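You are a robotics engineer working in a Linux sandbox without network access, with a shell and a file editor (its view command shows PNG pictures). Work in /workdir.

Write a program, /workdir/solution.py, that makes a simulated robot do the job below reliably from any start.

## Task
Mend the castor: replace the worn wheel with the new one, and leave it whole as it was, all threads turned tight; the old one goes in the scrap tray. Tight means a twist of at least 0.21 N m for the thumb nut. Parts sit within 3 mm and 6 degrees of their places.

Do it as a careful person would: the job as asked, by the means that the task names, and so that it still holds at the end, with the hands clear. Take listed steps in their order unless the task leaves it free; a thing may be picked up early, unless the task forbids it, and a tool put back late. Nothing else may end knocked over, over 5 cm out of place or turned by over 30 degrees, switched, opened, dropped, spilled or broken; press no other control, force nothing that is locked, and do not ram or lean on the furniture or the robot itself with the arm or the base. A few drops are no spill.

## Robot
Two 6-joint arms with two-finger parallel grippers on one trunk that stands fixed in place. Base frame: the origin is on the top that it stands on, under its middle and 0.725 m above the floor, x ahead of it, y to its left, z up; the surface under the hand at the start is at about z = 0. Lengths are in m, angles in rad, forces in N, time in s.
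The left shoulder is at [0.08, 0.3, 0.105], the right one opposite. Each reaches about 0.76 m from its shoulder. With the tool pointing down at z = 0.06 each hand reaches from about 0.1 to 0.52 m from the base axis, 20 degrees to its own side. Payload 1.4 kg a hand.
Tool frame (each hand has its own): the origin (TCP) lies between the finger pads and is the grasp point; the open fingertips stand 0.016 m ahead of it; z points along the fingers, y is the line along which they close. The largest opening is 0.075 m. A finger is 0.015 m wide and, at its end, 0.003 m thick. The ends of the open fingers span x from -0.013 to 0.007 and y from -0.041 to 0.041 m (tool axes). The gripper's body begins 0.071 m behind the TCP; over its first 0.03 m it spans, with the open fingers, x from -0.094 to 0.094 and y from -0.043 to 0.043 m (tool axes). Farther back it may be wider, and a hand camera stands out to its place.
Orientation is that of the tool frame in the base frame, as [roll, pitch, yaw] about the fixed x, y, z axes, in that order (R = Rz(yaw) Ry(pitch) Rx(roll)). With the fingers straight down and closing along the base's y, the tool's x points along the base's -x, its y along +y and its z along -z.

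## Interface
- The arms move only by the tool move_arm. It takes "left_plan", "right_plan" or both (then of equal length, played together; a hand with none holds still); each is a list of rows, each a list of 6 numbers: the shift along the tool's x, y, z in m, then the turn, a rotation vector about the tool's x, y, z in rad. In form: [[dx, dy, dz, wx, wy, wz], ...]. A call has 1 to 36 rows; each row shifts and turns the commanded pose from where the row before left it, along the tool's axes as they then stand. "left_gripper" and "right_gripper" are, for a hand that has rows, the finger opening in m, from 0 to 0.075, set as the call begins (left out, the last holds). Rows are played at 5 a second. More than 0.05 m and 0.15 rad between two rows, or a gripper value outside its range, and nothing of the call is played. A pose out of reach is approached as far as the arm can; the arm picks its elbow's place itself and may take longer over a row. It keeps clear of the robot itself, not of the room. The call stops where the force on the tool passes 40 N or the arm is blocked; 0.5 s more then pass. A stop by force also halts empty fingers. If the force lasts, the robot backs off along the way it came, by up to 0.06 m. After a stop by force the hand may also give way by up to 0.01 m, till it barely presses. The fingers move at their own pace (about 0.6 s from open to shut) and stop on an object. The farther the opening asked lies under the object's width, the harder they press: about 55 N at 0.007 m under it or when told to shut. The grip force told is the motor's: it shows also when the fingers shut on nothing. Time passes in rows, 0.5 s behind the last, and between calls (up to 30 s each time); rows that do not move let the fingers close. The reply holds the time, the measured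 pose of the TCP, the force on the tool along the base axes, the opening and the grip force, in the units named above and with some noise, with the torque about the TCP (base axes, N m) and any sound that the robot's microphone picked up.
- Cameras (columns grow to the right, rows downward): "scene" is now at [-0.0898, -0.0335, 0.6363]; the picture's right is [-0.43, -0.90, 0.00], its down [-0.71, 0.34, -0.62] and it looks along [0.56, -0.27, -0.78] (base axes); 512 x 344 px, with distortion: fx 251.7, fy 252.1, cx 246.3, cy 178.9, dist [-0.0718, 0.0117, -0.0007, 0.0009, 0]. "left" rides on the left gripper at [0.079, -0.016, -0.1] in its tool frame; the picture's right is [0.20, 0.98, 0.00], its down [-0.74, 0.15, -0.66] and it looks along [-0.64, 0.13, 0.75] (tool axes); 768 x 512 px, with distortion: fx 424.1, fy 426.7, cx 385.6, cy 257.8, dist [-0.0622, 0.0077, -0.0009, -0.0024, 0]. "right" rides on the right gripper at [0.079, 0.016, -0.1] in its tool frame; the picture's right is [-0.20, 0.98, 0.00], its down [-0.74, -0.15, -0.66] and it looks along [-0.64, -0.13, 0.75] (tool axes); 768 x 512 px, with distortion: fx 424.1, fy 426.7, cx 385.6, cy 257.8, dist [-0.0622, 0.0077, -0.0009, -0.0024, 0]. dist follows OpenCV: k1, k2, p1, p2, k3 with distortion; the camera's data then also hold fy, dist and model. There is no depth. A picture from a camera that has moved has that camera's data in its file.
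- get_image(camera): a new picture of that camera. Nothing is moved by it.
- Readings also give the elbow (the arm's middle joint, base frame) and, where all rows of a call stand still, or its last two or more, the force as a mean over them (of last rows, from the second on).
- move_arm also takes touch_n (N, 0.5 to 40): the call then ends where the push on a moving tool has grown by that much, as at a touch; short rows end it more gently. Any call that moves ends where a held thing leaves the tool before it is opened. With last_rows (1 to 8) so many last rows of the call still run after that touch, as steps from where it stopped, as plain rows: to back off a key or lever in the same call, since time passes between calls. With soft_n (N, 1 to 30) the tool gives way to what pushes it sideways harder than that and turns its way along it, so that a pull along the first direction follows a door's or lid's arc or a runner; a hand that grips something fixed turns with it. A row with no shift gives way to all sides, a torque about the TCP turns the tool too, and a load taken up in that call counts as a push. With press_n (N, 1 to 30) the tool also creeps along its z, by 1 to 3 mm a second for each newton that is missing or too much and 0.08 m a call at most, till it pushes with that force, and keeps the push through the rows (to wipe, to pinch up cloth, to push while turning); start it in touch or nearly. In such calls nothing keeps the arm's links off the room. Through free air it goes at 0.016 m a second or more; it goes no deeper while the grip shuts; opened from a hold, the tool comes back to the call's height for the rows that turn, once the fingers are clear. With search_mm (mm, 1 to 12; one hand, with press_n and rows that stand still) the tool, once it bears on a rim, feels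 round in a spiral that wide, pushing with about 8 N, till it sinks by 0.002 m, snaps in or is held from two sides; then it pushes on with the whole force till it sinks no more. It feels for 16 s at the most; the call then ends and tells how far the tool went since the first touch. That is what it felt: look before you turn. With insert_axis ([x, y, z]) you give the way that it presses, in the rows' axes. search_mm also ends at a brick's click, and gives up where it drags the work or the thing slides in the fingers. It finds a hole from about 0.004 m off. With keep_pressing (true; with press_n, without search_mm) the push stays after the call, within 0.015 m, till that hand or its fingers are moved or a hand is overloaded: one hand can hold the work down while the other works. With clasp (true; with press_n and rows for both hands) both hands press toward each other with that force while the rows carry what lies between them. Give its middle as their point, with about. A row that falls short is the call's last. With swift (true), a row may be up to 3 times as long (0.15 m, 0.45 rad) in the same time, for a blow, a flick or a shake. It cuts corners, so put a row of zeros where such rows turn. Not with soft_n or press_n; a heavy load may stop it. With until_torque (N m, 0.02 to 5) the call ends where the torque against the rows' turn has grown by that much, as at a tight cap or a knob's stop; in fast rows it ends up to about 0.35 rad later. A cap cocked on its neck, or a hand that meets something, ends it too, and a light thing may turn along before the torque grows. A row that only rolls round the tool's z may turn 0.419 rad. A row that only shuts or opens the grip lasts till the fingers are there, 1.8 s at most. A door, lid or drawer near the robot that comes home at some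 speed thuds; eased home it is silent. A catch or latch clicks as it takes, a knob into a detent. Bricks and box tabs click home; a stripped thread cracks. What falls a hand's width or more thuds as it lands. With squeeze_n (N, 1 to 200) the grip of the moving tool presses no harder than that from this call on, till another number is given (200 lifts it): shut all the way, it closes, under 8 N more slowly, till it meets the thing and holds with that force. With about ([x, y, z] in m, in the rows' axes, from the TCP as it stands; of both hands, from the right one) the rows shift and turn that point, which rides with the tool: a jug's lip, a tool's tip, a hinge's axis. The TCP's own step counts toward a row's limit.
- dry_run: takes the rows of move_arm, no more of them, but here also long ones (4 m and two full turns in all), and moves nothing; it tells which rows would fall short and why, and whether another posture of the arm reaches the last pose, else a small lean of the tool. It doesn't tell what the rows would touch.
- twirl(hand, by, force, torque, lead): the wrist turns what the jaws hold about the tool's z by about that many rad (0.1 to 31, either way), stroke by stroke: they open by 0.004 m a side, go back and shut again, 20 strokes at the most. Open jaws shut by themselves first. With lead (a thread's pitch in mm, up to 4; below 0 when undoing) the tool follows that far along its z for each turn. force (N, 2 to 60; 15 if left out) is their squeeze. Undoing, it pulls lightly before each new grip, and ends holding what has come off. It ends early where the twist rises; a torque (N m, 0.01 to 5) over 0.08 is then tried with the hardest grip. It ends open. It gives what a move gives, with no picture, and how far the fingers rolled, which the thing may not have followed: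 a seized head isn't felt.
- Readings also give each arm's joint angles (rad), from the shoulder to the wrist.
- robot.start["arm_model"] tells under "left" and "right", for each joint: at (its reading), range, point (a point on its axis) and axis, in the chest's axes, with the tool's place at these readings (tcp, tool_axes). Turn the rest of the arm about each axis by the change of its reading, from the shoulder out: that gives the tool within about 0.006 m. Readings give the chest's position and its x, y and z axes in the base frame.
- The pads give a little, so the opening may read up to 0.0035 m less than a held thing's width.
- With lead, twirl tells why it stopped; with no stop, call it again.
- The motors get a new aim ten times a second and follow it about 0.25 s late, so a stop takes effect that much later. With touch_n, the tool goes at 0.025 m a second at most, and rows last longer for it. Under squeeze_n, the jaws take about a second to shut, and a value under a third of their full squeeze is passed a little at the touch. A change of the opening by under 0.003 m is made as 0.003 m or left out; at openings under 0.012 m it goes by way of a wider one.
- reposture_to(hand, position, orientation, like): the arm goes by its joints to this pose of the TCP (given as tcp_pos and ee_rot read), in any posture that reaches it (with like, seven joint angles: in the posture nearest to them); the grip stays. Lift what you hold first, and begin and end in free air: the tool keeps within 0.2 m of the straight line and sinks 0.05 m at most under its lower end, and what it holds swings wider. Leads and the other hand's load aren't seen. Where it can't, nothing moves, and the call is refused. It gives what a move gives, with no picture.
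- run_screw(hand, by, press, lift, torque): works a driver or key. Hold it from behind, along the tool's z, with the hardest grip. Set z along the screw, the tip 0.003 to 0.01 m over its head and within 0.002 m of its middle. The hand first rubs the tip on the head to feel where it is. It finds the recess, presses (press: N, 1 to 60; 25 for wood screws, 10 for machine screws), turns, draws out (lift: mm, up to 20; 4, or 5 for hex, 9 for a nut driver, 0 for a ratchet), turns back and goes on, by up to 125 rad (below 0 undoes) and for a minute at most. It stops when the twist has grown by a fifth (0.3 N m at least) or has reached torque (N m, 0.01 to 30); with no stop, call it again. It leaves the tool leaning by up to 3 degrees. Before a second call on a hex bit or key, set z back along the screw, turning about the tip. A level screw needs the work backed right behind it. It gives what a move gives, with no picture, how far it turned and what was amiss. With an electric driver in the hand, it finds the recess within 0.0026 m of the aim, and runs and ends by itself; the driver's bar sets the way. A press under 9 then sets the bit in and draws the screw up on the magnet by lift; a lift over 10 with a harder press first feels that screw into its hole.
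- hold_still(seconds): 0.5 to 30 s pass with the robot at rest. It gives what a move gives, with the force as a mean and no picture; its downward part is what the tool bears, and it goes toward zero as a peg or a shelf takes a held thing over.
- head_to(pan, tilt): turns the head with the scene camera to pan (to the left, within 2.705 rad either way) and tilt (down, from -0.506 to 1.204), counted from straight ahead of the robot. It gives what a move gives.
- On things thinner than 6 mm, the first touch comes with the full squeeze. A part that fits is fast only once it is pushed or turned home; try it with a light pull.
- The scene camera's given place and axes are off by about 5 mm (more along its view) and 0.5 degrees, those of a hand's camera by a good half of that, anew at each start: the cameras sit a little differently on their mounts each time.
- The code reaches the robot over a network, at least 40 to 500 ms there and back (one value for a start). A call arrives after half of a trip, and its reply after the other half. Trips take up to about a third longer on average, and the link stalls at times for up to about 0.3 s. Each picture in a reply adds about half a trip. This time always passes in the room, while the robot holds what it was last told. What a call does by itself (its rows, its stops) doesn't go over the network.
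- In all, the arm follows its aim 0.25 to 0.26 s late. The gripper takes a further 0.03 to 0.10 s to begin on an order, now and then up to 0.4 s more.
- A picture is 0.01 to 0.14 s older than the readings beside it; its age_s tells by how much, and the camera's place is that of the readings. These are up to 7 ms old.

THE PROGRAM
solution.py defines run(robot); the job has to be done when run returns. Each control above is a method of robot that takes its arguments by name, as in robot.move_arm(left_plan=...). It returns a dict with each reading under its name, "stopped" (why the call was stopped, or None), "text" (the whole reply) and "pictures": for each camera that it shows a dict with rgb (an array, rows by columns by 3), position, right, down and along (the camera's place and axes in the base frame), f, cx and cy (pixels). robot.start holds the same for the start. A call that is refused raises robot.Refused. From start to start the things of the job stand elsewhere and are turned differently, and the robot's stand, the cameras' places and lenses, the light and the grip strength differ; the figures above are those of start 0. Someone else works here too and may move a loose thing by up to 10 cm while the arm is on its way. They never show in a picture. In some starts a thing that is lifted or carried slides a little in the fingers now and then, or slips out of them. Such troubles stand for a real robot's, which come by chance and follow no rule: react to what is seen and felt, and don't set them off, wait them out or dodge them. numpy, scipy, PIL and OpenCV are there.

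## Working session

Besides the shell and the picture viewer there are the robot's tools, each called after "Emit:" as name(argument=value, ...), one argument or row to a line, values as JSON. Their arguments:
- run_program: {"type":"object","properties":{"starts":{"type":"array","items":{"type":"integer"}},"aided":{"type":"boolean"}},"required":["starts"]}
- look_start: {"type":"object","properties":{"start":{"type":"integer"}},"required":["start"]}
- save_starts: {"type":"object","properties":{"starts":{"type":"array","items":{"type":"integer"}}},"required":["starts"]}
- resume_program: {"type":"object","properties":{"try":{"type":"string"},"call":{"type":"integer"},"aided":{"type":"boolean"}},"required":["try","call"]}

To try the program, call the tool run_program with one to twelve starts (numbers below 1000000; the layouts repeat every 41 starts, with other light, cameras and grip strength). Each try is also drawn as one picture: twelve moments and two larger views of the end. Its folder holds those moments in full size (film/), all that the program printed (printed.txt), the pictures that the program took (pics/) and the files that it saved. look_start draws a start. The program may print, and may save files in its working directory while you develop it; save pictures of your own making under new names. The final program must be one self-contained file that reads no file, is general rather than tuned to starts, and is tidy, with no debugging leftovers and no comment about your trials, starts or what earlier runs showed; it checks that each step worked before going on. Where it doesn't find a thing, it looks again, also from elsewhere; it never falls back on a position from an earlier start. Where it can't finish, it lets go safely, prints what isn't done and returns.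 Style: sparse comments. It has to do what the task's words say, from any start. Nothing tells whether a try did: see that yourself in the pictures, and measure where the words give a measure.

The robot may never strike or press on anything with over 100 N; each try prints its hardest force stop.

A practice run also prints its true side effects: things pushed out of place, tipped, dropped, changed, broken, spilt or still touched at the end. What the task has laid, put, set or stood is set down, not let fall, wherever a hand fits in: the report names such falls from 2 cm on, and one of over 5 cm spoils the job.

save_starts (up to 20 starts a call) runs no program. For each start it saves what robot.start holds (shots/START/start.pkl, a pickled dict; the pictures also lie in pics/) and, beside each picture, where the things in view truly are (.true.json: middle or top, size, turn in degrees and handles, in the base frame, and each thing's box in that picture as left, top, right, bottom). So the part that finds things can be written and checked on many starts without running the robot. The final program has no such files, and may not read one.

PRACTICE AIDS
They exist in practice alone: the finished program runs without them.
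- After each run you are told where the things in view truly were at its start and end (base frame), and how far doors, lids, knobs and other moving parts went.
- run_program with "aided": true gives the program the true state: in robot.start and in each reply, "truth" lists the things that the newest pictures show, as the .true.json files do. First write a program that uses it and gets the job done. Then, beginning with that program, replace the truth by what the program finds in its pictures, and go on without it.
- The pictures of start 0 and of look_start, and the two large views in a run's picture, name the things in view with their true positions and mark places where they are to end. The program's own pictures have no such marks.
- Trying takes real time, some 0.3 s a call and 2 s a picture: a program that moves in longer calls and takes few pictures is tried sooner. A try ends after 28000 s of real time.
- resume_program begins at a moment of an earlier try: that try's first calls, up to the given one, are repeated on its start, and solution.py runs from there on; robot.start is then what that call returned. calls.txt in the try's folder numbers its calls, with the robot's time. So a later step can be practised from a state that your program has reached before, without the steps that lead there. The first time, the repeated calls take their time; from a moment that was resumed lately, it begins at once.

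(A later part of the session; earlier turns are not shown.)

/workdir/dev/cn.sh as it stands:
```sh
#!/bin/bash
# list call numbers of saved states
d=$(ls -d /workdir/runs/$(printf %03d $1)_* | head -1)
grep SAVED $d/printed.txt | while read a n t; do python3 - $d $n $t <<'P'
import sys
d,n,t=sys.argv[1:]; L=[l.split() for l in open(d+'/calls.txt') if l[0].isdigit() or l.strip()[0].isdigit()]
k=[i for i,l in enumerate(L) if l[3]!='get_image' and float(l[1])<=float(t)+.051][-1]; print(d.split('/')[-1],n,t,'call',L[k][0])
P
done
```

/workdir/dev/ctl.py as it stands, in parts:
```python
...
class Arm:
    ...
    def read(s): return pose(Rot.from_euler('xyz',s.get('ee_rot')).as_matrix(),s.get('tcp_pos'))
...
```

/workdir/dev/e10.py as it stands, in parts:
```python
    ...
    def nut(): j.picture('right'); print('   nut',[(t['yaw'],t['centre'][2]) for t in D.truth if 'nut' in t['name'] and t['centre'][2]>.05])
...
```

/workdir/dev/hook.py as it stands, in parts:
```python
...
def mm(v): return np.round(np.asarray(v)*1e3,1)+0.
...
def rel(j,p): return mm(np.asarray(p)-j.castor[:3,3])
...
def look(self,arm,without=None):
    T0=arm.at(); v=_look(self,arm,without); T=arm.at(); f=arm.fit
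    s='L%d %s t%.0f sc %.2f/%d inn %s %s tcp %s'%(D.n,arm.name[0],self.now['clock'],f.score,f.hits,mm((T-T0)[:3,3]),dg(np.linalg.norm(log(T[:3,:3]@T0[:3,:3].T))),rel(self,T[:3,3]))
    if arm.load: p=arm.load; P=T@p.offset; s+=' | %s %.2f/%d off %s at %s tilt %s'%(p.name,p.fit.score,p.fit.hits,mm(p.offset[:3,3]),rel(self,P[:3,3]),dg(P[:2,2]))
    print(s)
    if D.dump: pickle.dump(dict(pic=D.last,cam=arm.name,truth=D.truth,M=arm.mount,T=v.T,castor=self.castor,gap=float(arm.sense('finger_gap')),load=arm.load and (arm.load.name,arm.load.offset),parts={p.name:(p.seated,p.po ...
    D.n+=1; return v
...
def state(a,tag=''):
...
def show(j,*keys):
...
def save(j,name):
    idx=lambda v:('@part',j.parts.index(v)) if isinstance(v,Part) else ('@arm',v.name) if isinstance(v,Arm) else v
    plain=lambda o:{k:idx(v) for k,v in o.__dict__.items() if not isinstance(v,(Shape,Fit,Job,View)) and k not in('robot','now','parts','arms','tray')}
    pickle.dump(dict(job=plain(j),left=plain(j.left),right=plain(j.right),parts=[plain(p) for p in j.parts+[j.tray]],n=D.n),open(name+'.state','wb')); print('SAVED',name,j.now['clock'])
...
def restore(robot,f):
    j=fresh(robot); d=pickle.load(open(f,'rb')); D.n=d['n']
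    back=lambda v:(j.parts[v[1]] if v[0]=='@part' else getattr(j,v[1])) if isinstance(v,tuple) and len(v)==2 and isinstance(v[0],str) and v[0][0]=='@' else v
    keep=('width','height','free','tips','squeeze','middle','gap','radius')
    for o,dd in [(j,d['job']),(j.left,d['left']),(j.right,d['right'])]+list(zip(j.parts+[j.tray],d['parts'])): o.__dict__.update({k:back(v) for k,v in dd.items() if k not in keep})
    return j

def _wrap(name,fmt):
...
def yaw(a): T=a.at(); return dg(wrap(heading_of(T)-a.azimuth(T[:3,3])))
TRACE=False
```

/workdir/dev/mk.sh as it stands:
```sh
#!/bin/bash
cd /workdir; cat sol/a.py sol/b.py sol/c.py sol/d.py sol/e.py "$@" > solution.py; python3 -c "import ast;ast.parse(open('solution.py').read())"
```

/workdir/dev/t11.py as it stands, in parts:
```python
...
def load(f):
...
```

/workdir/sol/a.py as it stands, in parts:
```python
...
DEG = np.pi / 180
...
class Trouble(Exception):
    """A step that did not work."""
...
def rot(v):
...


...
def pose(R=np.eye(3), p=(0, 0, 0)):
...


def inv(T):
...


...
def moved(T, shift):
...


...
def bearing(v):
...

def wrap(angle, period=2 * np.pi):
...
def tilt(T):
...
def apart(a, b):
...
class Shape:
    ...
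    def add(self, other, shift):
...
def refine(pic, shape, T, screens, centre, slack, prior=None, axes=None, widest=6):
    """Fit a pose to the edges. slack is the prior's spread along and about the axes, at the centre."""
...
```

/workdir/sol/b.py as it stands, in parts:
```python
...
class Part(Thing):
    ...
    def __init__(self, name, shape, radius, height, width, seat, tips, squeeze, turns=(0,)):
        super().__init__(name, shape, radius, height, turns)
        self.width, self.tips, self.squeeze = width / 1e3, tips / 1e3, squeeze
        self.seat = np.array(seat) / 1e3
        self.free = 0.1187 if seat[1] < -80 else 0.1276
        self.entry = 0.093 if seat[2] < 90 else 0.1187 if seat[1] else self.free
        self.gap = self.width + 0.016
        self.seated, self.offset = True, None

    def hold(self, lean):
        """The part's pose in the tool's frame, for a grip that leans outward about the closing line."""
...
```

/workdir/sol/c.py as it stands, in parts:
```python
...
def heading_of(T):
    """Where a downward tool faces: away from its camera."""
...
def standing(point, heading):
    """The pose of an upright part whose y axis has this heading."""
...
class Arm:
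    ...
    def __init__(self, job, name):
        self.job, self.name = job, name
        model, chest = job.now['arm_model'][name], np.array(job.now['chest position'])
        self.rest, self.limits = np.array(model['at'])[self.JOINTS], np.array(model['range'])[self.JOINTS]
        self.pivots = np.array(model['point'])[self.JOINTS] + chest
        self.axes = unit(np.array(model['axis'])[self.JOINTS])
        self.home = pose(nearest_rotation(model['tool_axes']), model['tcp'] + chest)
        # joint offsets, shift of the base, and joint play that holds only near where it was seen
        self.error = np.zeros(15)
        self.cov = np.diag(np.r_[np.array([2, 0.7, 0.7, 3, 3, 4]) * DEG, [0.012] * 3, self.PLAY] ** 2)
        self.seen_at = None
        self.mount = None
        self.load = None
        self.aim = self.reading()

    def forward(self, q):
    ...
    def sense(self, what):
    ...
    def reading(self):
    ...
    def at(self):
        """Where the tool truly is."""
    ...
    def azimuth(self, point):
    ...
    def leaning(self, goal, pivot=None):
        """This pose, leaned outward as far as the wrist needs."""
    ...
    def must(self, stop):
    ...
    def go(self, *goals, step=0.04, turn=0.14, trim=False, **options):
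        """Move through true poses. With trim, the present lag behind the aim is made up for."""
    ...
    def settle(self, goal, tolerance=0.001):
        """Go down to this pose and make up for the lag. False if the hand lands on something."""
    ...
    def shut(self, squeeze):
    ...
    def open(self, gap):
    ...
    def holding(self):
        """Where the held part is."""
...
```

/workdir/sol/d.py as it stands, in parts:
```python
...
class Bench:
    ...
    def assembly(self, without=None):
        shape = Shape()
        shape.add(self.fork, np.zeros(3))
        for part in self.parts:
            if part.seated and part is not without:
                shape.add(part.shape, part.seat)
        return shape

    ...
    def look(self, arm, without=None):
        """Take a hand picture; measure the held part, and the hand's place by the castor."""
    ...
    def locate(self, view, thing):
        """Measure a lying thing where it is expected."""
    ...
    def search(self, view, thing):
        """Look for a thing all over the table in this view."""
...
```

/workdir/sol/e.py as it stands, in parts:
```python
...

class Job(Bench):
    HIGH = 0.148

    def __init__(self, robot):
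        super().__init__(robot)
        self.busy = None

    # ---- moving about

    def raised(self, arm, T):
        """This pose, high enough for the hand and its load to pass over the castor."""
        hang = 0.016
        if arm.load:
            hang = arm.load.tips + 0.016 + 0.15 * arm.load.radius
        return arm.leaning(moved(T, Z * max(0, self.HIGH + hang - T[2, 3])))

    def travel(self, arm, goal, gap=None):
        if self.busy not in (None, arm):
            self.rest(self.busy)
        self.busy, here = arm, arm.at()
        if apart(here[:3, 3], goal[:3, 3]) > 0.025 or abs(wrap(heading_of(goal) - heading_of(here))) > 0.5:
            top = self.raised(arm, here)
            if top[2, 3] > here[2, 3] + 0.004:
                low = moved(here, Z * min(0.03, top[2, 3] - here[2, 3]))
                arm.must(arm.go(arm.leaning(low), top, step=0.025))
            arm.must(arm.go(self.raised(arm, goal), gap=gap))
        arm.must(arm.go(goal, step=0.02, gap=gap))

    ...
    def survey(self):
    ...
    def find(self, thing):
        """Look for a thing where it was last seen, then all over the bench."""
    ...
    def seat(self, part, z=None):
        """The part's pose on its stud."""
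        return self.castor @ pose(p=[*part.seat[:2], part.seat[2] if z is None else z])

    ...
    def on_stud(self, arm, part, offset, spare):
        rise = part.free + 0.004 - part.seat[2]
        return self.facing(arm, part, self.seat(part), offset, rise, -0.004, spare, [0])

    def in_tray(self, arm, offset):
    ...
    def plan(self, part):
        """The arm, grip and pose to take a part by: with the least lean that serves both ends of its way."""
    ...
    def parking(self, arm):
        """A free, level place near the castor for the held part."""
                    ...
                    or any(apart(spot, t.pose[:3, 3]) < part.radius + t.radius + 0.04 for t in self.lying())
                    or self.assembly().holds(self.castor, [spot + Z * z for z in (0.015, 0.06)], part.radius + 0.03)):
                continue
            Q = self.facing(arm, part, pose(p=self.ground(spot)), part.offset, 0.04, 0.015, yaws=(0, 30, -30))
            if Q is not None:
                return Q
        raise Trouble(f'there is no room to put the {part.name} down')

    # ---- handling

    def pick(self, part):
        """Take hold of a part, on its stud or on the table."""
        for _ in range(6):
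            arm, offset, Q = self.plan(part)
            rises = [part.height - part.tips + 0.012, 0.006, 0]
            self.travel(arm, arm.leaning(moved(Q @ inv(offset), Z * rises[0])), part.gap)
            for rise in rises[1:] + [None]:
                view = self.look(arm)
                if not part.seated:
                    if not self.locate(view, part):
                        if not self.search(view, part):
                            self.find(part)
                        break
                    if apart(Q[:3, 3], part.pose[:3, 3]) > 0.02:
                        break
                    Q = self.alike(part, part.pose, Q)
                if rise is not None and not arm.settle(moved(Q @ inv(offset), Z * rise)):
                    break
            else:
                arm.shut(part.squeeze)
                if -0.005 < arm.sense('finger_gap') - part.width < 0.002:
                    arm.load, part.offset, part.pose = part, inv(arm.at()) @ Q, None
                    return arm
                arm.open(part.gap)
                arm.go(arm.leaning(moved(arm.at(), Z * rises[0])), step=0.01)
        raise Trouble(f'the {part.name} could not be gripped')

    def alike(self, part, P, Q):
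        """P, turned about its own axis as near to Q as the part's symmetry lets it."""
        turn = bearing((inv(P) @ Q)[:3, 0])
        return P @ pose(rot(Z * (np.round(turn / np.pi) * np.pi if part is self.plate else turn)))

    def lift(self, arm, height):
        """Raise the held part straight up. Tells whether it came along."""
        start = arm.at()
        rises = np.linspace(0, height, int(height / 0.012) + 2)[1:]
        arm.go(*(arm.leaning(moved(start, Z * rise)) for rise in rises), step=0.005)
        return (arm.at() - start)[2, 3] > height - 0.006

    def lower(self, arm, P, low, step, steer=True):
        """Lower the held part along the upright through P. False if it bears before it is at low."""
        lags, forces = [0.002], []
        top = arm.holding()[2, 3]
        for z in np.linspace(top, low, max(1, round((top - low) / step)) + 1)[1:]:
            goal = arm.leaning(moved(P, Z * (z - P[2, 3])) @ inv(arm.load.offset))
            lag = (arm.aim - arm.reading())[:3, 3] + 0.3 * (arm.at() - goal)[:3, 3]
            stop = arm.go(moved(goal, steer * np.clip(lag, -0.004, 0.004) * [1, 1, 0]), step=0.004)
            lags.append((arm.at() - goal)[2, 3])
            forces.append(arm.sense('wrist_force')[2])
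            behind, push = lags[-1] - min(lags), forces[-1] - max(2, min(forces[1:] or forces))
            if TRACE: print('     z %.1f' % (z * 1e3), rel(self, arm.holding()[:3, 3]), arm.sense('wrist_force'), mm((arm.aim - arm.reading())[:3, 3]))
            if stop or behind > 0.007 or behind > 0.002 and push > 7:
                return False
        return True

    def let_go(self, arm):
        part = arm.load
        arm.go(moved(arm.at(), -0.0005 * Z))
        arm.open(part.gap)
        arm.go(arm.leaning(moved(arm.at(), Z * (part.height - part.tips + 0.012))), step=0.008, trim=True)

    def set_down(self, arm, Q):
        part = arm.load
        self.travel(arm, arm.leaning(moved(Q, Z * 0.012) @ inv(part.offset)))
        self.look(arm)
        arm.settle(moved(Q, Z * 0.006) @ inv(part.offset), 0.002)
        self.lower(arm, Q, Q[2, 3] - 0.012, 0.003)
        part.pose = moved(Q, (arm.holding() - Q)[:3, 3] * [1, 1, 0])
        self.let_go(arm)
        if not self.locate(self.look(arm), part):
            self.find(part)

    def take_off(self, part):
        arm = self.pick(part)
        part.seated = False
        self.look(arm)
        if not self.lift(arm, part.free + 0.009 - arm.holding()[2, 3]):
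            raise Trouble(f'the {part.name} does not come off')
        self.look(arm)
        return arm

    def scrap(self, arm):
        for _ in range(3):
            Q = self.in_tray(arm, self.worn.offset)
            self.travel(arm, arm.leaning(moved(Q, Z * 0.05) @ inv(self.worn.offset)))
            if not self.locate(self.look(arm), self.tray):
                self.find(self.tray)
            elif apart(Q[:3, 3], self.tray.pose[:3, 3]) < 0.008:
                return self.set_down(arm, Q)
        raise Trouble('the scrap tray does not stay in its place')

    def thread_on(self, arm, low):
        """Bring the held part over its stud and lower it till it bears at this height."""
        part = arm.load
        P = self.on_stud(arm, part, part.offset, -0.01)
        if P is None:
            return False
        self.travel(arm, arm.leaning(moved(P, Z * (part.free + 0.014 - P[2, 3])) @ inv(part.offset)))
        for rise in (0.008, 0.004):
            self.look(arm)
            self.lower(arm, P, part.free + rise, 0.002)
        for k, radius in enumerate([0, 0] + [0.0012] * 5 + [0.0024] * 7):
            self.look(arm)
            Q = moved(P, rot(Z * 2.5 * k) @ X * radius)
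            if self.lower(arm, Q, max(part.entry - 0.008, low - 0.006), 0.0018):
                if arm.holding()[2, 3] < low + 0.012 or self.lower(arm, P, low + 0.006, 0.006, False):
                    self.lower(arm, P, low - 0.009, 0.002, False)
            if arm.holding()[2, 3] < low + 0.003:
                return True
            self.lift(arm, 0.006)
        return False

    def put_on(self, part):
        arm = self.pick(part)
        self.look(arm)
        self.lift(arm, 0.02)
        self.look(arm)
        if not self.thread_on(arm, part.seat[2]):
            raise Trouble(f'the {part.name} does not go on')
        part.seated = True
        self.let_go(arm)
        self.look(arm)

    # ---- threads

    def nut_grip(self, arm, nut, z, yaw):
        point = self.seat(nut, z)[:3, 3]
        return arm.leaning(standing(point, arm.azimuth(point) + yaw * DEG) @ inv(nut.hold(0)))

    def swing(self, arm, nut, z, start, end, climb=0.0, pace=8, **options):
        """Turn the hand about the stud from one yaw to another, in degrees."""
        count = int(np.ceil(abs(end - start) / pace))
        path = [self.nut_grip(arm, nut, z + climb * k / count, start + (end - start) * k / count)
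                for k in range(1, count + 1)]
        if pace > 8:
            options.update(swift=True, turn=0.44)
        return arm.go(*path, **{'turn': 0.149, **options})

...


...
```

```bash
cd /workdir; python3 - <<'E'
s=open('sol/e.py').read()
head=s[:s.index("    # ---- handling")]
head=head.replace('''        self.busy, here = arm, arm.at()
''','''        self.busy, arm.descent, here = arm, [], arm.at()
''')
head=head.replace('''        return self.castor @ pose(p=[*part.seat[:2], part.seat[2] if z is None else z])''','''        return self.castor @ pose(p=[*part.seat[:2], part.seat[2] + part.proud if z is None else z])''')
head=head.replace("rise = part.free + 0.004 - part.seat[2]","rise = part.free + 0.004 - part.seat[2] - part.proud")
head=head.replace("        self.busy = None\n\n    # ---- moving","        self.nuts = self.rear_nut, self.axle_nut\n        self.busy, self.done = None, []\n\n    # ---- moving")
tail='''    # ---- handling

    def alike(self, part, P, Q):
        """P, turned about its own axis as near to Q as the part's symmetry lets it."""
        turn = bearing((inv(P) @ Q)[:3, 0])
        return P @ pose(rot(Z * (np.round(turn / np.pi) * np.pi if part is self.plate else turn)))

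    def pick(self, part):
        """Take hold of a part, on its stud or on the table."""
        for _ in range(6):
            arm, offset, Q = self.plan(part)
            hover = part.height - part.tips + 0.012
            self.travel(arm, arm.leaning(moved(Q @ inv(offset), Z * hover)), part.gap)
            for rise in (0.006, 0) if part.seated else (0.006, 0, None):
                view = self.look(arm)
                if not part.seated:
                    if not self.locate(view, part):
                        self.trace(part, view)
                        break
                    if apart(Q[:3, 3], part.pose[:3, 3]) > 0.012:
                        break
                    Q = self.alike(part, part.pose, Q)
                if rise is not None and not arm.settle(moved(Q @ inv(offset), Z * rise), 0.001 + rise / 4):
                    break
            else:
                arm.shut(part.squeeze)
                if -0.005 < arm.sense('finger_gap') - part.width < 0.002:
                    arm.load, part.offset, part.pose = part, inv(arm.at()) @ Q, None
                    return arm
                arm.open(part.gap)
            arm.go(arm.leaning(moved(arm.at(), Z * hover)), step=0.01)
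        raise Trouble(f'the {part.name} could not be gripped')

    def lift(self, arm, height):
        """Raise the hand straight up. Tells whether it got there."""
        start = arm.at()
        rises = np.linspace(0, height, int(height / 0.012) + 2)[1:]
        arm.go(*(arm.leaning(moved(start, Z * rise)) for rise in rises), step=0.005)
        return (arm.at() - start)[2, 3] > height - 0.007

    def take(self, part):
        """Pick a part up, and off its stud if it is on it."""
        arm = self.pick(part)
        height = part.free + 0.01 - self.seat(part)[2, 3] if part.seated else 0.02
        part.seated = False
        self.look(arm)
        if not self.lift(arm, height):
            raise Trouble(f'the {part.name} does not come up')
        part.proud = 0
        return arm

    def lower(self, arm, P, low, step, steer=True):
        """Lower the held part along the upright through P. False if it bears before it is at low."""
        top = arm.holding()[2, 3]
        for z in np.linspace(top, low, max(1, round((top - low) / step)) + 1)[1:]:
            goal = arm.leaning(moved(P, Z * (z - P[2, 3])) @ inv(arm.load.offset))
            lag = (arm.aim - arm.reading())[:3, 3] + 0.3 * (arm.at() - goal)[:3, 3]
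            stop = arm.go(moved(goal, steer * np.clip(lag, -0.005, 0.005) * [1, 1, 0]), step=0.004)
            arm.descent.append(((arm.at() - goal)[2, 3], arm.sense('wrist_force')[2]))
            behind, push = arm.descent[-1] - np.median(arm.descent, axis=0)
            if TRACE: print('     z %.1f' % (z * 1e3), rel(self, arm.holding()[:3, 3]), arm.sense('wrist_force'), mm((arm.aim - arm.reading())[:3, 3]))
            if stop or behind > 0.006 or behind > 0.002 and push > 7:
                return False
        return True

    def let_go(self, arm):
        part = arm.load
        arm.go(moved(arm.at(), -0.0005 * Z))
        arm.open(part.gap)
        self.lift(arm, part.height - part.tips + 0.012)

    def set_down(self, arm, Q):
        part = arm.load
        self.travel(arm, arm.leaning(moved(Q, Z * 0.016) @ inv(part.offset)))
        self.look(arm)
        self.lower(arm, Q, Q[2, 3] - 0.014, 0.0025)
        part.pose = moved(Q, (arm.holding() - Q)[:3, 3] * [1, 1, 0])
        self.let_go(arm)
        view = self.look(arm)
        if not self.locate(view, part):
            self.trace(part, view)

    def scrap(self, arm):
        for _ in range(4):
            Q = self.in_tray(arm, self.worn.offset)
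            if Q is None:
                break
            self.travel(arm, arm.leaning(moved(Q, Z * 0.05) @ inv(self.worn.offset)))
            if not self.locate(self.look(arm), self.tray):
                self.find(self.tray)
            elif apart(Q[:3, 3], self.tray.pose[:3, 3]) < 0.008:
                self.set_down(arm, Q)
                if self.scrapped():
                    return
                break
        raise Trouble('the worn wheel did not get into the scrap tray')

    def scrapped(self):
        P = self.worn.pose
        return P is not None and apart(P[:3, 3], self.tray.pose[:3, 3]) < 0.03 and tilt(P) < 6 * DEG

    def thread_on(self, arm, low):
        """Bring the held part over its stud and lower it till it bears at this height."""
        part = arm.load
        P = self.on_stud(arm, part, part.offset, -0.01)
        if P is None:
            raise Trouble(f'the {part.name} sits badly in the fingers')
        self.travel(arm, arm.leaning(moved(P, Z * (part.free + 0.015 - P[2, 3])) @ inv(part.offset)))
        self.look(arm)
        self.lower(arm, P, part.free + 0.004, 0.002)
        for k, radius in enumerate([0, 0] + [0.0012] * 5 + [0.0024] * 5):
            self.look(arm)
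            Q = moved(P, rot(Z * 2.5 * k) @ X * radius)
            stages = [(part.free - 0.004, 0.0018, True), (part.entry + 0.005, 0.004, True),
                      (max(part.entry - 0.008, low - 0.002), 0.0018, True),
                      (low + 0.005, 0.006, False), (low - 0.012, 0.002, False)]
            for z, step, steer in stages:
                if z < arm.holding()[2, 3] - 0.001 and not self.lower(arm, Q if steer else P, z, step, steer):
                    break
            if arm.holding()[2, 3] < low + 0.003:
                return
            self.lift(arm, 0.007)
        raise Trouble(f'the {part.name} does not go on')

    def push_home(self, arm):
        """Press the held cap down on the axle."""
        P, rest = self.on_stud(arm, self.cap, self.cap.offset, -1), np.median(arm.descent, axis=0)[1]
        for z in np.arange(arm.holding()[2, 3] - 0.003, 0.1, -0.0015):
            stop = arm.go(arm.leaning(moved(P, Z * (z - P[2, 3])) @ inv(self.cap.offset)))
            if TRACE: print('     push %.1f' % (z * 1e3), rel(self, arm.holding()[:3, 3]), arm.sense('wrist_force'))
            if stop or arm.sense('wrist_force')[2] > min(rest + 28, 34):
                break

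    def standing_proud(self, arm, part):
        """By how much a part stands over its seat. None if it is not seen on its stud."""
        view, fits = self.look(arm), []
        screens = self.screens(view, part)
        for z in np.arange(part.seat[2], part.free, 0.004):
            fits.append(refine(view.pic, part.shape, view.T @ self.seat(part, z), screens, part.middle,
                               [0.0005, 0.0005, 0.004, 0.01, 0.01, 0.01], axes=view.T[:3, :3], widest=4))
        fit = part.fit = max(fits, key=lambda f: f.hits * f.score)
        if fit.score > 0.45:
            return (inv(view.T) @ fit.pose)[2, 3] - part.seat[2]

    def confirm(self, arm, part, proud, tolerance):
        seen = self.standing_proud(arm, part)
        if seen is None or abs(seen - proud) > tolerance:
            raise Trouble(f'the {part.name} is not in its place')

    # ---- threads

    def nut_grip(self, arm, nut, z, yaw):
        point = self.seat(nut, z)[:3, 3]
        return arm.leaning(standing(point, arm.azimuth(point) + yaw * DEG) @ inv(nut.hold(0)))

    def swing(self, arm, nut, end, pace, climb=0.0, **options):
        """Turn the hand about the nut's stud to this yaw, by pace a row, in degrees."""
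        start = wrap(heading_of(arm.at()) - arm.azimuth(arm.at()[:3, 3])) / DEG
        z, shares = self.seat(nut)[2, 3], np.linspace(0, 1, int(abs(end - start) / pace) + 2)[1:]
        path = [self.nut_grip(arm, nut, z + climb * k, start + (end - start) * k) for k in shares]
        if pace > 8:
            return arm.go(*path, turn=0.44, swift=True, **options)
        return arm.go(*path, turn=0.149, **options)

    def straddle(self, nut):
        """Bring the nearer hand down around a nut."""
        P = self.seat(nut)
        arm = min(self.arms, key=lambda a: apart(a.pivots[0], P[:3, 3]))
        self.travel(arm, self.nut_grip(arm, nut, P[2, 3] + 0.025, 0), nut.gap)
        for rise in (0.006, 0):
            self.look(arm)
            if not arm.settle(self.nut_grip(arm, nut, P[2, 3] + rise, 0), 0.001 + rise / 4):
                raise Trouble(f'the hand does not get down around the {nut.name}')
        return arm

    def regrip(self, arm, nut, yaw, squeeze):
        arm.must(self.swing(arm, nut, yaw, 21))
        arm.shut(squeeze)
        if abs(arm.sense('finger_gap') - nut.width + 0.001) > 0.004:
            raise Trouble(f'the fingers missed the {nut.name}')

    def unscrew(self, nut):
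        arm = self.straddle(nut)
        for stroke in range(20):
            self.regrip(arm, nut, -SWING, 45 if nut.proud < 2 * CLIMB else nut.squeeze)
            arm.must(self.swing(arm, nut, SWING, 15 if stroke else 8, CLIMB))
            nut.proud, free = min(nut.proud + CLIMB, THREAD), False
            if nut.proud >= THREAD:
                before = arm.at()[2, 3]
                arm.go(self.nut_grip(arm, nut, self.seat(nut)[2, 3] + 0.005, SWING), step=0.002)
                free = arm.at()[2, 3] - before > 0.0025
                if TRACE: state(arm, 'test %d %.1f' % (stroke, (arm.at()[2, 3] - before) * 1e3))
                arm.go(self.nut_grip(arm, nut, self.seat(nut)[2, 3], SWING), step=0.002)
            arm.open(nut.width + 0.012)
            if free:
                self.swing(arm, nut, 0, 21)
                return
        raise Trouble(f'the {nut.name} does not come loose')

    def screw(self, nut):
        arm = self.straddle(nut)
        for stroke in range(20):
            self.regrip(arm, nut, SWING, nut.squeeze)
            press = 0.002 if stroke < 2 else 0
            nut.proud -= press
            snug = self.swing(arm, nut, -SWING, 8, -CLIMB, until_torque=0.2)
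            nut.proud = max(0, nut.proud + press - CLIMB)
            arm.open(nut.width + 0.012)
            if snug and self.tighten(arm, nut):
                nut.proud = 0
                self.swing(arm, nut, 0, 21)
                self.lift(arm, 0.025)
                return self.confirm(arm, nut, 0, 0.0015)
        raise Trouble(f'the {nut.name} does not get tight')

    def tighten(self, arm, nut):
        self.regrip(arm, nut, 45, 50)
        stop = self.swing(arm, nut, -45, 2.6, until_torque=TIGHT)
        if TRACE: state(arm, 'tight yaw %.1f' % yaw(arm))
        arm.open(nut.width + 0.012)
        return bool(stop) and 'torque' in stop

    # ---- the steps

    def remove(self, part):
        if part in self.nuts and part.seated:
            self.unscrew(part)
        if part is self.worn:
            if not self.scrapped():
                self.scrap(self.take(part))
        elif part.seated or part.pose[2, 3] > 0.02:
            arm = self.take(part)
            self.set_down(arm, self.parking(arm))

    def fit(self, part):
        proud = THREAD if part in self.nuts else 0
        if not part.seated or part.proud > proud + 0.002:
            arm = self.take(part)
            self.thread_on(arm, part.free - 0.004 if part is self.cap else part.seat[2] + proud)
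            if part is self.cap:
                self.push_home(arm)
            part.seated, part.proud = True, proud
            self.let_go(arm)
            self.confirm(arm, part, proud, 0.002)
        if part in self.nuts:
            self.screw(part)

    def trace(self, part, view=None):
        """Find out where a part has got to."""
        if view is None or not self.search(view, part):
            self.find(part)

    def recover(self, part):
        raise Trouble('no recovery yet')

    def mend(self):
        self.survey()
        if TRACE: save(self, 'survey')
        for step, parts in ((self.remove, (self.cap, *self.nuts[::-1], self.plate, self.spacer, self.worn)),
                            (self.fit, (self.new, self.spacer, self.plate, *self.nuts, self.cap))):
            for part in parts:
                self.persist(step, part)

    def persist(self, step, part):
        for attempt in range(6):
            try:
                return step(part)
            except Trouble as trouble:
                print(f'{trouble}.')
                self.recover(part)
        raise Trouble(f'giving up on the {part.name}')


def run(robot):
    pass
'''
head=head.replace("class Job(Bench):\n    HIGH = 0.148\n","HIGH = 0.148\nSWING = 105\nCLIMB = 0.00125 * 2 * SWING / 360\nTHREAD = 0.0072\nTIGHT = 0.45\n\n\nclass Job(Bench):").replace("self.HIGH","HIGH")
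open('sol/e.py','w').write(head+tail)
s=open('sol/b.py').read()
s=s.replace("self.seated, self.offset = True, None","self.seated, self.proud, self.offset = True, 0, None")
open('sol/b.py','w').write(s)
s=open('sol/d.py').read()
s=s.replace("shape.add(part.shape, part.seat)","shape.add(part.shape, part.seat + Z * part.proud)")
open('sol/d.py','w').write(s)
s=open('sol/c.py').read()
s=s.replace("        self.load = None\n        self.aim","        self.load = None\n        self.descent = []\n        self.aim")
open('sol/c.py','w').write(s)
s=open('dev/hook.py').read()
s=s.replace("seats={p.name:p.seat for","seats={p.name:p.seat+Z*p.proud for").replace("'squeeze','middle'","'squeeze','seat','entry','middle'").replace("'arms','tray')","'arms','tray','nuts','descent')")
s+='''_wrap('standing_proud',lambda j,r,a,p:'  proud %s %s %.2f/%d'%(p.name,None if r is None else mm(r),p.fit.score,p.fit.hits))
def steps(j,first=0,last=12):
    S=[(j.remove,p) for p in(j.cap,j.axle_nut,j.rear_nut,j.plate,j.spacer,j.worn)]+[(j.fit,p) for p in(j.new,j.spacer,j.plate,j.rear_nut,j.axle_nut,j.cap)]
    for k in range(first,last):
        f,p=S[k]; print('STEP',k,p.name); j.persist(f,p); show(j,p.name.split()[-1]); save(j,'s%d'%(k+1))
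'''
open('dev/hook.py','w').write(s)
E
cat > dev/e11.py <<'E'
def run(robot):
    global TRACE; TRACE=True
    j=restore(robot,'/workdir/runs/021_start3/side_plate_on.state')
    steps(j,9)
E
dev/mk.sh dev/hook.py dev/e11.py
```

```text
(no output)
```

Emit:
resume_program(
  try="021_start3",
  call=493,
  aided=true,
)

```text
start 3: the program ran to its end; ended at 1093 s after 232 calls; force stops 0; side effects: none; picture: runs/024_start3/film.png
truly, at the start (base frame, m): new wheel middle [0.257, 0.381, 0.031], turned -5.0 degrees; side plate middle [0.3, -0.059, 0.099], turned -90.0 degrees; thumb nut middle [0.3, -0.103, 0.111], turned -90.0 degrees; thumb nut middle [0.3, -0.015, 0.111], turned -90.0 degrees; yellow axle cap middle [0.3, -0.015, 0.126], turned -90.0 degrees; worn wheel middle [0.3, -0.015, 0.059], turned -90.0 degrees; scrap tray top [0.31, -0.35, 0.013], turned -90.0 degrees; scrap tray middle [0.31, -0.35, 0.023], turned -90.0 degrees; castor fork in its holder middle [0.3, -0.078, 0.068], turned -90.0 degrees; repair board middle [0.32, -0.015, 0.005], turned -90.0 degrees; ginger sweet carton back flap middle [0.365, -0.645, 0.215], turned to 106.0 degrees (shut 0.0, open 108.0); castor leaflet middle [0.628, 0.012, 0.133], turned -90.0 degrees; yut throwing stick middle [0.43, 0.682, 0.046], turned -90.0 degrees; yut throwing stick middle [0.43, 0.714, 0.046], turned -90.0 degrees; game tray middle [0.43, 0.73, 0.05], turned -180.0 degrees
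truly, at the end (base frame, m): new wheel middle [0.299, -0.016, 0.059], turned -80.0 degrees; white spacer middle [0.299, -0.015, 0.087], turned -33.0 degrees; side plate middle [0.299, -0.06, 0.099], turned -91.0 degrees; thumb nut middle [0.299, -0.103, 0.111], turned 42.0 degrees; thumb nut middle [0.299, -0.015, 0.111], turned -26.0 degrees; yellow axle cap middle [0.299, -0.015, 0.126], turned -118.0 degrees; worn wheel middle [0.311, -0.351, 0.035], turned -150.0 degrees; castor fork in its holder middle [0.299, -0.078, 0.068], turned -90.0 degrees; repair board middle [0.32, -0.015, 0.005], turned -90.0 degrees; castor leaflet middle [0.628, 0.012, 0.133], turned -90.0 degrees; scrap tray middle [0.31, -0.35, 0.023], turned -90.0 degrees; yut throwing stick middle [0.43, 0.682, 0.046], turned -90.0 degrees
truly, parts that move: ginger sweet carton back flap turns from 0 (shut) to 108 (open) degrees: 106 at the start, 106 to 106 on the way, 106 at the end; ginger sweet carton left flap turns from 0 (shut) to 108 (open) degrees: 100 at the start, 100 to 100 on the way, 100 at the end
.1] 0.3 tcp [-130.5 -123.9   15.2]
  loc   cap 0.86/40 at [-129.9 -122.    -2.8] tilt [1.  0.9] hd 116.3
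  picked gap 17.0 off [ 0.8  0.5 18.1]
L105 r t1058 sc 0.56/38 inn [0. 0. 0.] 0.0 tcp [-129.9 -122.9   15.3] | cap 0.93/21 off [ 0.2 -0.1 17.1] at [-129.1 -122.    -1.8] tilt [0.6 0.9]
  lift True -> [-128.8 -122.7   16.2] F [ 0.7  0.9 -1.7]
L106 r t1065 sc 0.75/469 inn [-0.4  0.4 -0.3] 0.1 tcp [ -2.1   0.3 157.9] | cap 0.90/20 off [ 0.5 -0.1 16.9] at [ -1.3   1.1 141. ] tilt [0.1 0.1]
     z 139.1 [  0.3  -0.3 138.7] [0.7 3.4 1.5] [-0.1 -0.4  0.4]
     z 137.2 [ -1.   -0.4 136.8] [4.2 5.7 2.9] [ 1.  -0.3  0.5]
     z 135.4 [ -0.3  -0.5 134.4] [-0.7 -0.2  0.2] [1.  0.1 1. ]
     z 133.5 [  0.1   0.  133.4] [1.1 2.7 1.7] [ 0.7 -0.1  0.1]
     z 131.6 [  0.5  -0.2 131.6] [2.6 2.9 2.4] [0.2 0.  0.1]
  lower True -> [  0.5  -0.2 131.6] F [2.6 2.9 2.4]
L107 r t1071 sc 0.74/457 inn [-0.2 -0.4  0.2] 0.1 tcp [ -0.5  -1.3 148.7] | cap 0.91/21 off [ 0.4 -0.1 17.1] at [  0.4  -0.5 131.6] tilt [0.5 0.5]
     z 129.6 [ -0.2  -0.9 128.5] [ 0.3  1.1 -0.8] [0.4 0.7 1.2]
     z 127.6 [  0.2   0.  127.2] [1.2 1.8 0.8] [0.  0.4 0.4]
     z 125.6 [  0.2   0.1 124.9] [3.4 4.5 2.7] [-0.2  0.2  0.8]
     z 123.6 [  0.6  -0.2 122.8] [1.2 2.5 0.4] [-0.8  0.4  0.9]
  lower True -> [  0.6  -0.2 122.8] F [1.2 2.5 0.4]
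     z 121.6 [ -0.2   0.5 121.5] [4.2 5.5 2.3] [-0.5 -0.2  0.1]
  lower True -> [ -0.2   0.5 121.5] F [4.2 5.5 2.3]
     z 119.5 [  0.1   0.  119.2] [2.7 4.8 6.4] [-0.2  0.   0.3]
     z 117.5 [ -0.1   0.3 118.9] [2.6 4.8 6.8] [ 0.1 -0.2 -1.4]
     z 115.6 [  0.    0.  118.6] [2.2 4.3 9.6] [ 0.   0.1 -3.1]
  lower False -> [  0.    0.  118.6] F [2.2 4.3 9.6]
     push 115.6 [ -0.1   0.  118.6] [1.8 3.6 7.9]
   ! None ['heard: snap']
     push 114.1 [ -0.2   0.7 117.2] [-0.4  0.9  8.8]
     push 112.6 [ -0.2   0.7 117. ] [ 2.   3.6 13. ]
     push 111.1 [ -0.2   0.7 116.7] [ 2.3  3.3 13.9]
     push 109.6 [ -0.1   0.4 116.2] [ 2.   3.4 16.2]
     push 108.1 [ -0.2   0.5 115.7] [ 1.2  2.1 17.3]
     push 106.6 [ -0.1   0.7 115.1] [-0.6 -0.2 16.7]
     push 105.1 [ -0.1   0.6 114.8] [ 1.3  1.2 20.9]
     push 103.6 [ -0.5   0.4 114. ] [ 0.4  0.4 22.4]
     push 102.1 [ -0.8  -0.6 112.8] [ 0.   0.5 24.6]
     push 100.6 [ -0.7  -0.8 112.6] [ 0.5  0.4 25.3]
fmt lift 'NoneType' object has no attribute 'offset'
L108 r t1092 sc 0.75/502 inn [0.  0.3 0.4] 0.1 tcp [ -3.4   1.  159.4]
  proud cap 0.3 0.93/43
     truth yellow axle cap [  0.   0. 126.] -118.0 0
SAVED s12 1092.4
```

```bash
cd /workdir; cat runs/024*/printed.txt | cut -c1-190 | grep -v "^L" | head -150; dev/cn.sh 24
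```

```text
STEP 9 rear nut
PLAN rear nut right lean 0.0 at [-159.4   21.7    0.2] yaw 0.0
  loc   rear nut 0.71/79 at [-158.5   21.8    1. ] tilt [ 0.3 -0.1] hd 104.8
  loc   rear nut 0.74/81 at [-158.4   22.7    2.5] tilt [ 0.4 -0.6] hd 104.6
  loc   rear nut 0.72/79 at [-158.9   22.4    2.4] tilt [ 0.3 -0.7] hd 104.5
  picked gap 27.4 off [ 0.4  0.4 19.3]
  lift True -> [-156.7   26.1   24.4] F [-0.9 -3.  -1.2]
     z 130.8 [  0.9 -88.6 131.6] [0.8 0.1 0.1] [-0.2 -0.1 -0.7]
     z 128.8 [ -0.3 -88.3 129.1] [2.7 2.1 0.2] [ 0.6  0.  -0.2]
     z 126.8 [ -1.1 -87.5 127.4] [3.3 2.6 1.9] [ 1.9 -0.7 -0.5]
     z 124.7 [  0.  -87.9 125.3] [3.5 3.1 1.6] [ 1.9 -0.7 -0.4]
     z 122.7 [  0.4 -88.  124.1] [1.  1.8 1.2] [ 1.8 -0.8 -1.3]
  lower True -> [  0.4 -88.  124.1] F [1.  1.8 1.2]
     z 122.3 [  0.4 -87.6 122.6] [2.3 1.4 2.2] [ 1.8 -1.  -0.1]
     z 120.4 [  0.5 -87.8 120.7] [3.9 3.5 1.3] [ 1.8 -1.1 -0.1]
     z 118.5 [  0.2 -87.8 118.6] [3.  3.7 0.9] [ 2.1 -1.4  0.1]
     z 116.6 [  0.  -88.  116.9] [3.3 2.2 1. ] [ 2.5 -1.4 -0.1]
     z 114.7 [  1.1 -88.6 114.7] [0.7 2.6 0.6] [ 1.7 -0.8  0.2]
  lower True -> [  1.1 -88.6 114.7] F [0.7 2.6 0.6]
     z 112.7 [  1.2 -88.1 111.8] [ 1.1  1.2 -0.9] [ 1.3 -0.9  1.1]
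     z 110.7 [  1.1 -88.  111.5] [4.9 3.5 6.1] [ 0.8 -0.8 -0.8]
  lower True -> [  1.1 -88.  111.5] F [4.9 3.5 6.1]
     z 109.5 [  0.2 -87.3 111.3] [3.8 4.  8.1] [ 0.3 -0.5 -1.9]
     z 107.4 [ -0.1 -87.  111. ] [ 5.   3.5 10.4] [ 0.6 -0.9 -3.6]
  lower False -> [ -0.1 -87.  111. ] F [ 5.   3.5 10.4]
fmt lift 'NoneType' object has no attribute 'offset'
  proud rear nut 7.2 0.56/63
   ! stopped in row 13 (right hand): the torque grew by the amount asked; the commanded pose is now the measured one []
   ! stopped in row 11 (right hand): the torque grew by the amount asked; the commanded pose is now the measured one []
tight yaw 24.0 t859.8 tcp [ -0.1 -90.6 120.9] part  F [2.2 3.7 2.9] Tq [-0.21  0.01 -0.06] gap 0.0269 lag [0. 0. 0.]
fmt lift 'NoneType' object has no attribute 'offset'
  proud rear nut 0.4 0.62/41
     truth thumb nut [  0. -89. 111.] 42.0 0
     truth thumb nut [-159.  -61.    7.] 15.0 0
SAVED s10 864.3
STEP 10 axle nut
PLAN axle nut right lean 6.0 at [-159.6  -60.5    0.7] yaw 0.0
  loc   axle nut 0.73/81 at [-159.   -62.6    1.9] tilt [0.4 0.3] hd 99.7
  loc   axle nut 0.72/79 at [-157.2  -60.1    4.7] tilt [ 0.3 -0.5] hd 99.6
  loc   axle nut 0.74/79 at [-158.8  -60.6    2. ] tilt [ 0.4 -0.2] hd 102.3
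  picked gap 28.6 off [ 0.7  1.2 15.7]
  lift True -> [-157.6  -60.4   20.4] F [-0.6  0.8 -2.5]
     z 138.0 [ -0.5   0.3 136.9] [2.9 4.7 1.4] [ 0.1 -0.8  1.1]
     z 135.8 [ -0.9  -0.3 135.5] [2.  4.1 2.1] [ 0.8 -0.5  0.4]
     z 133.7 [ -0.8  -0.4 133.2] [1.9 5.1 1.1] [ 1.3 -0.2  0.5]
     z 131.6 [  0.3  -0.7 131. ] [2.6 3.8 1.2] [0.7 0.3 0.7]
  lower True -> [  0.3  -0.7 131. ] F [2.6 3.8 1.2]
     z 129.3 [ -0.3   0.4 128.9] [3.5 3.8 1.1] [ 1.  -0.3  0.4]
     z 127.4 [  0.2   0.2 127.5] [1.6 2.7 0.9] [ 0.7 -0.4 -0.1]
     z 125.5 [  0.5   0.  124.8] [2.1 4.  1.8] [ 0.2 -0.4  0.7]
     z 123.6 [ -0.3  -0.4 122.8] [3.5 3.9 1.9] [ 0.7 -0.1  0.8]
  lower True -> [ -0.3  -0.4 122.8] F [3.5 3.9 1.9]
     z 121.2 [  0.1  -0.4 121. ] [3.6 5.3 0.7] [0.5 0.3 0.3]
     z 119.6 [  0.   -0.3 119.3] [-0.2  0.3  0. ] [0.5 0.4 0.3]
  lower True -> [  0.   -0.3 119.3] F [-0.2  0.3  0. ]
     z 116.2 [ -0.4   0.  116. ] [2.9 4.1 1.6] [0.4 0.1 0.2]
  lower True -> [ -0.4   0.  116. ] F [2.9 4.1 1.6]
     z 113.9 [ -0.7   0.4 113.8] [2.9 3.2 1.3] [ 0.7 -0.3  0.1]
     z 111.8 [ -0.2   0.4 112.3] [3.3 5.2 2.8] [ 0.2 -0.2 -0.5]
     z 109.7 [ -0.3   0.5 111.8] [0.6 2.8 3.8] [ 0.3 -0.4 -2.2]
     z 107.6 [ -0.5   0.3 111.3] [3.2 4.1 9.3] [ 0.6 -0.2 -3.8]
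  lower False -> [ -0.5   0.3 111.3] F [3.2 4.1 9.3]
fmt lift 'NoneType' object has no attribute 'offset'
  proud axle nut 7.8 0.59/54
   ! stopped in row 11 (right hand): the torque grew by the amount asked; the commanded pose is now the measured one []
   ! stopped in row 6 (right hand): the torque grew by the amount asked; the commanded pose is now the measured one []
tight yaw 35.6 t1040.6 tcp [  0.5  -1.7 121. ] part  F [2.5 4.7 2.6] Tq [-0.12  0.04 -0.06] gap 0.0269 lag [0. 0. 0.]
fmt lift 'NoneType' object has no attribute 'offset'
  proud axle nut 0.3 0.78/52
     truth thumb nut [  0. -88. 111.] 42.0 0
     truth thumb nut [  0.   0. 111.] -26.0 0
SAVED s11 1045.0
STEP 11 cap
PLAN cap right lean 6.0 at [-129.9 -120.6   -1. ] yaw 0.0
  loc   cap 0.88/41 at [-129.7 -121.4   -2.3] tilt [0.4 0.1] hd 116.2
  loc   cap 0.87/40 at [-129.8 -121.8   -2.1] tilt [0.5 0.5] hd 116.4
  loc   cap 0.86/40 at [-129.9 -122.    -2.8] tilt [1.  0.9] hd 116.3
  picked gap 17.0 off [ 0.8  0.5 18.1]
  lift True -> [-128.8 -122.7   16.2] F [ 0.7  0.9 -1.7]
     z 139.1 [  0.3  -0.3 138.7] [0.7 3.4 1.5] [-0.1 -0.4  0.4]
     z 137.2 [ -1.   -0.4 136.8] [4.2 5.7 2.9] [ 1.  -0.3  0.5]
     z 135.4 [ -0.3  -0.5 134.4] [-0.7 -0.2  0.2] [1.  0.1 1. ]
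     z 133.5 [  0.1   0.  133.4] [1.1 2.7 1.7] [ 0.7 -0.1  0.1]
     z 131.6 [  0.5  -0.2 131.6] [2.6 2.9 2.4] [0.2 0.  0.1]
  lower True -> [  0.5  -0.2 131.6] F [2.6 2.9 2.4]
     z 129.6 [ -0.2  -0.9 128.5] [ 0.3  1.1 -0.8] [0.4 0.7 1.2]
     z 127.6 [  0.2   0.  127.2] [1.2 1.8 0.8] [0.  0.4 0.4]
     z 125.6 [  0.2   0.1 124.9] [3.4 4.5 2.7] [-0.2  0.2  0.8]
     z 123.6 [  0.6  -0.2 122.8] [1.2 2.5 0.4] [-0.8  0.4  0.9]
  lower True -> [  0.6  -0.2 122.8] F [1.2 2.5 0.4]
     z 121.6 [ -0.2   0.5 121.5] [4.2 5.5 2.3] [-0.5 -0.2  0.1]
  lower True -> [ -0.2   0.5 121.5] F [4.2 5.5 2.3]
     z 119.5 [  0.1   0.  119.2] [2.7 4.8 6.4] [-0.2  0.   0.3]
     z 117.5 [ -0.1   0.3 118.9] [2.6 4.8 6.8] [ 0.1 -0.2 -1.4]
     z 115.6 [  0.    0.  118.6] [2.2 4.3 9.6] [ 0.   0.1 -3.1]
  lower False -> [  0.    0.  118.6] F [2.2 4.3 9.6]
     push 115.6 [ -0.1   0.  118.6] [1.8 3.6 7.9]
   ! None ['heard: snap']
     push 114.1 [ -0.2   0.7 117.2] [-0.4  0.9  8.8]
     push 112.6 [ -0.2   0.7 117. ] [ 2.   3.6 13. ]
     push 111.1 [ -0.2   0.7 116.7] [ 2.3  3.3 13.9]
     push 109.6 [ -0.1   0.4 116.2] [ 2.   3.4 16.2]
     push 108.1 [ -0.2   0.5 115.7] [ 1.2  2.1 17.3]
     push 106.6 [ -0.1   0.7 115.1] [-0.6 -0.2 16.7]
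     push 105.1 [ -0.1   0.6 114.8] [ 1.3  1.2 20.9]
     push 103.6 [ -0.5   0.4 114. ] [ 0.4  0.4 22.4]
     push 102.1 [ -0.8  -0.6 112.8] [ 0.   0.5 24.6]
     push 100.6 [ -0.7  -0.8 112.6] [ 0.5  0.4 25.3]
fmt lift 'NoneType' object has no attribute 'offset'
  proud cap 0.3 0.93/43
     truth yellow axle cap [  0.   0. 126.] -118.0 0
SAVED s12 1092.4
024_start3 s10 864.3 call 586
024_start3 s11 1045.0 call 679
024_start3 s12 1092.4 call 724
```

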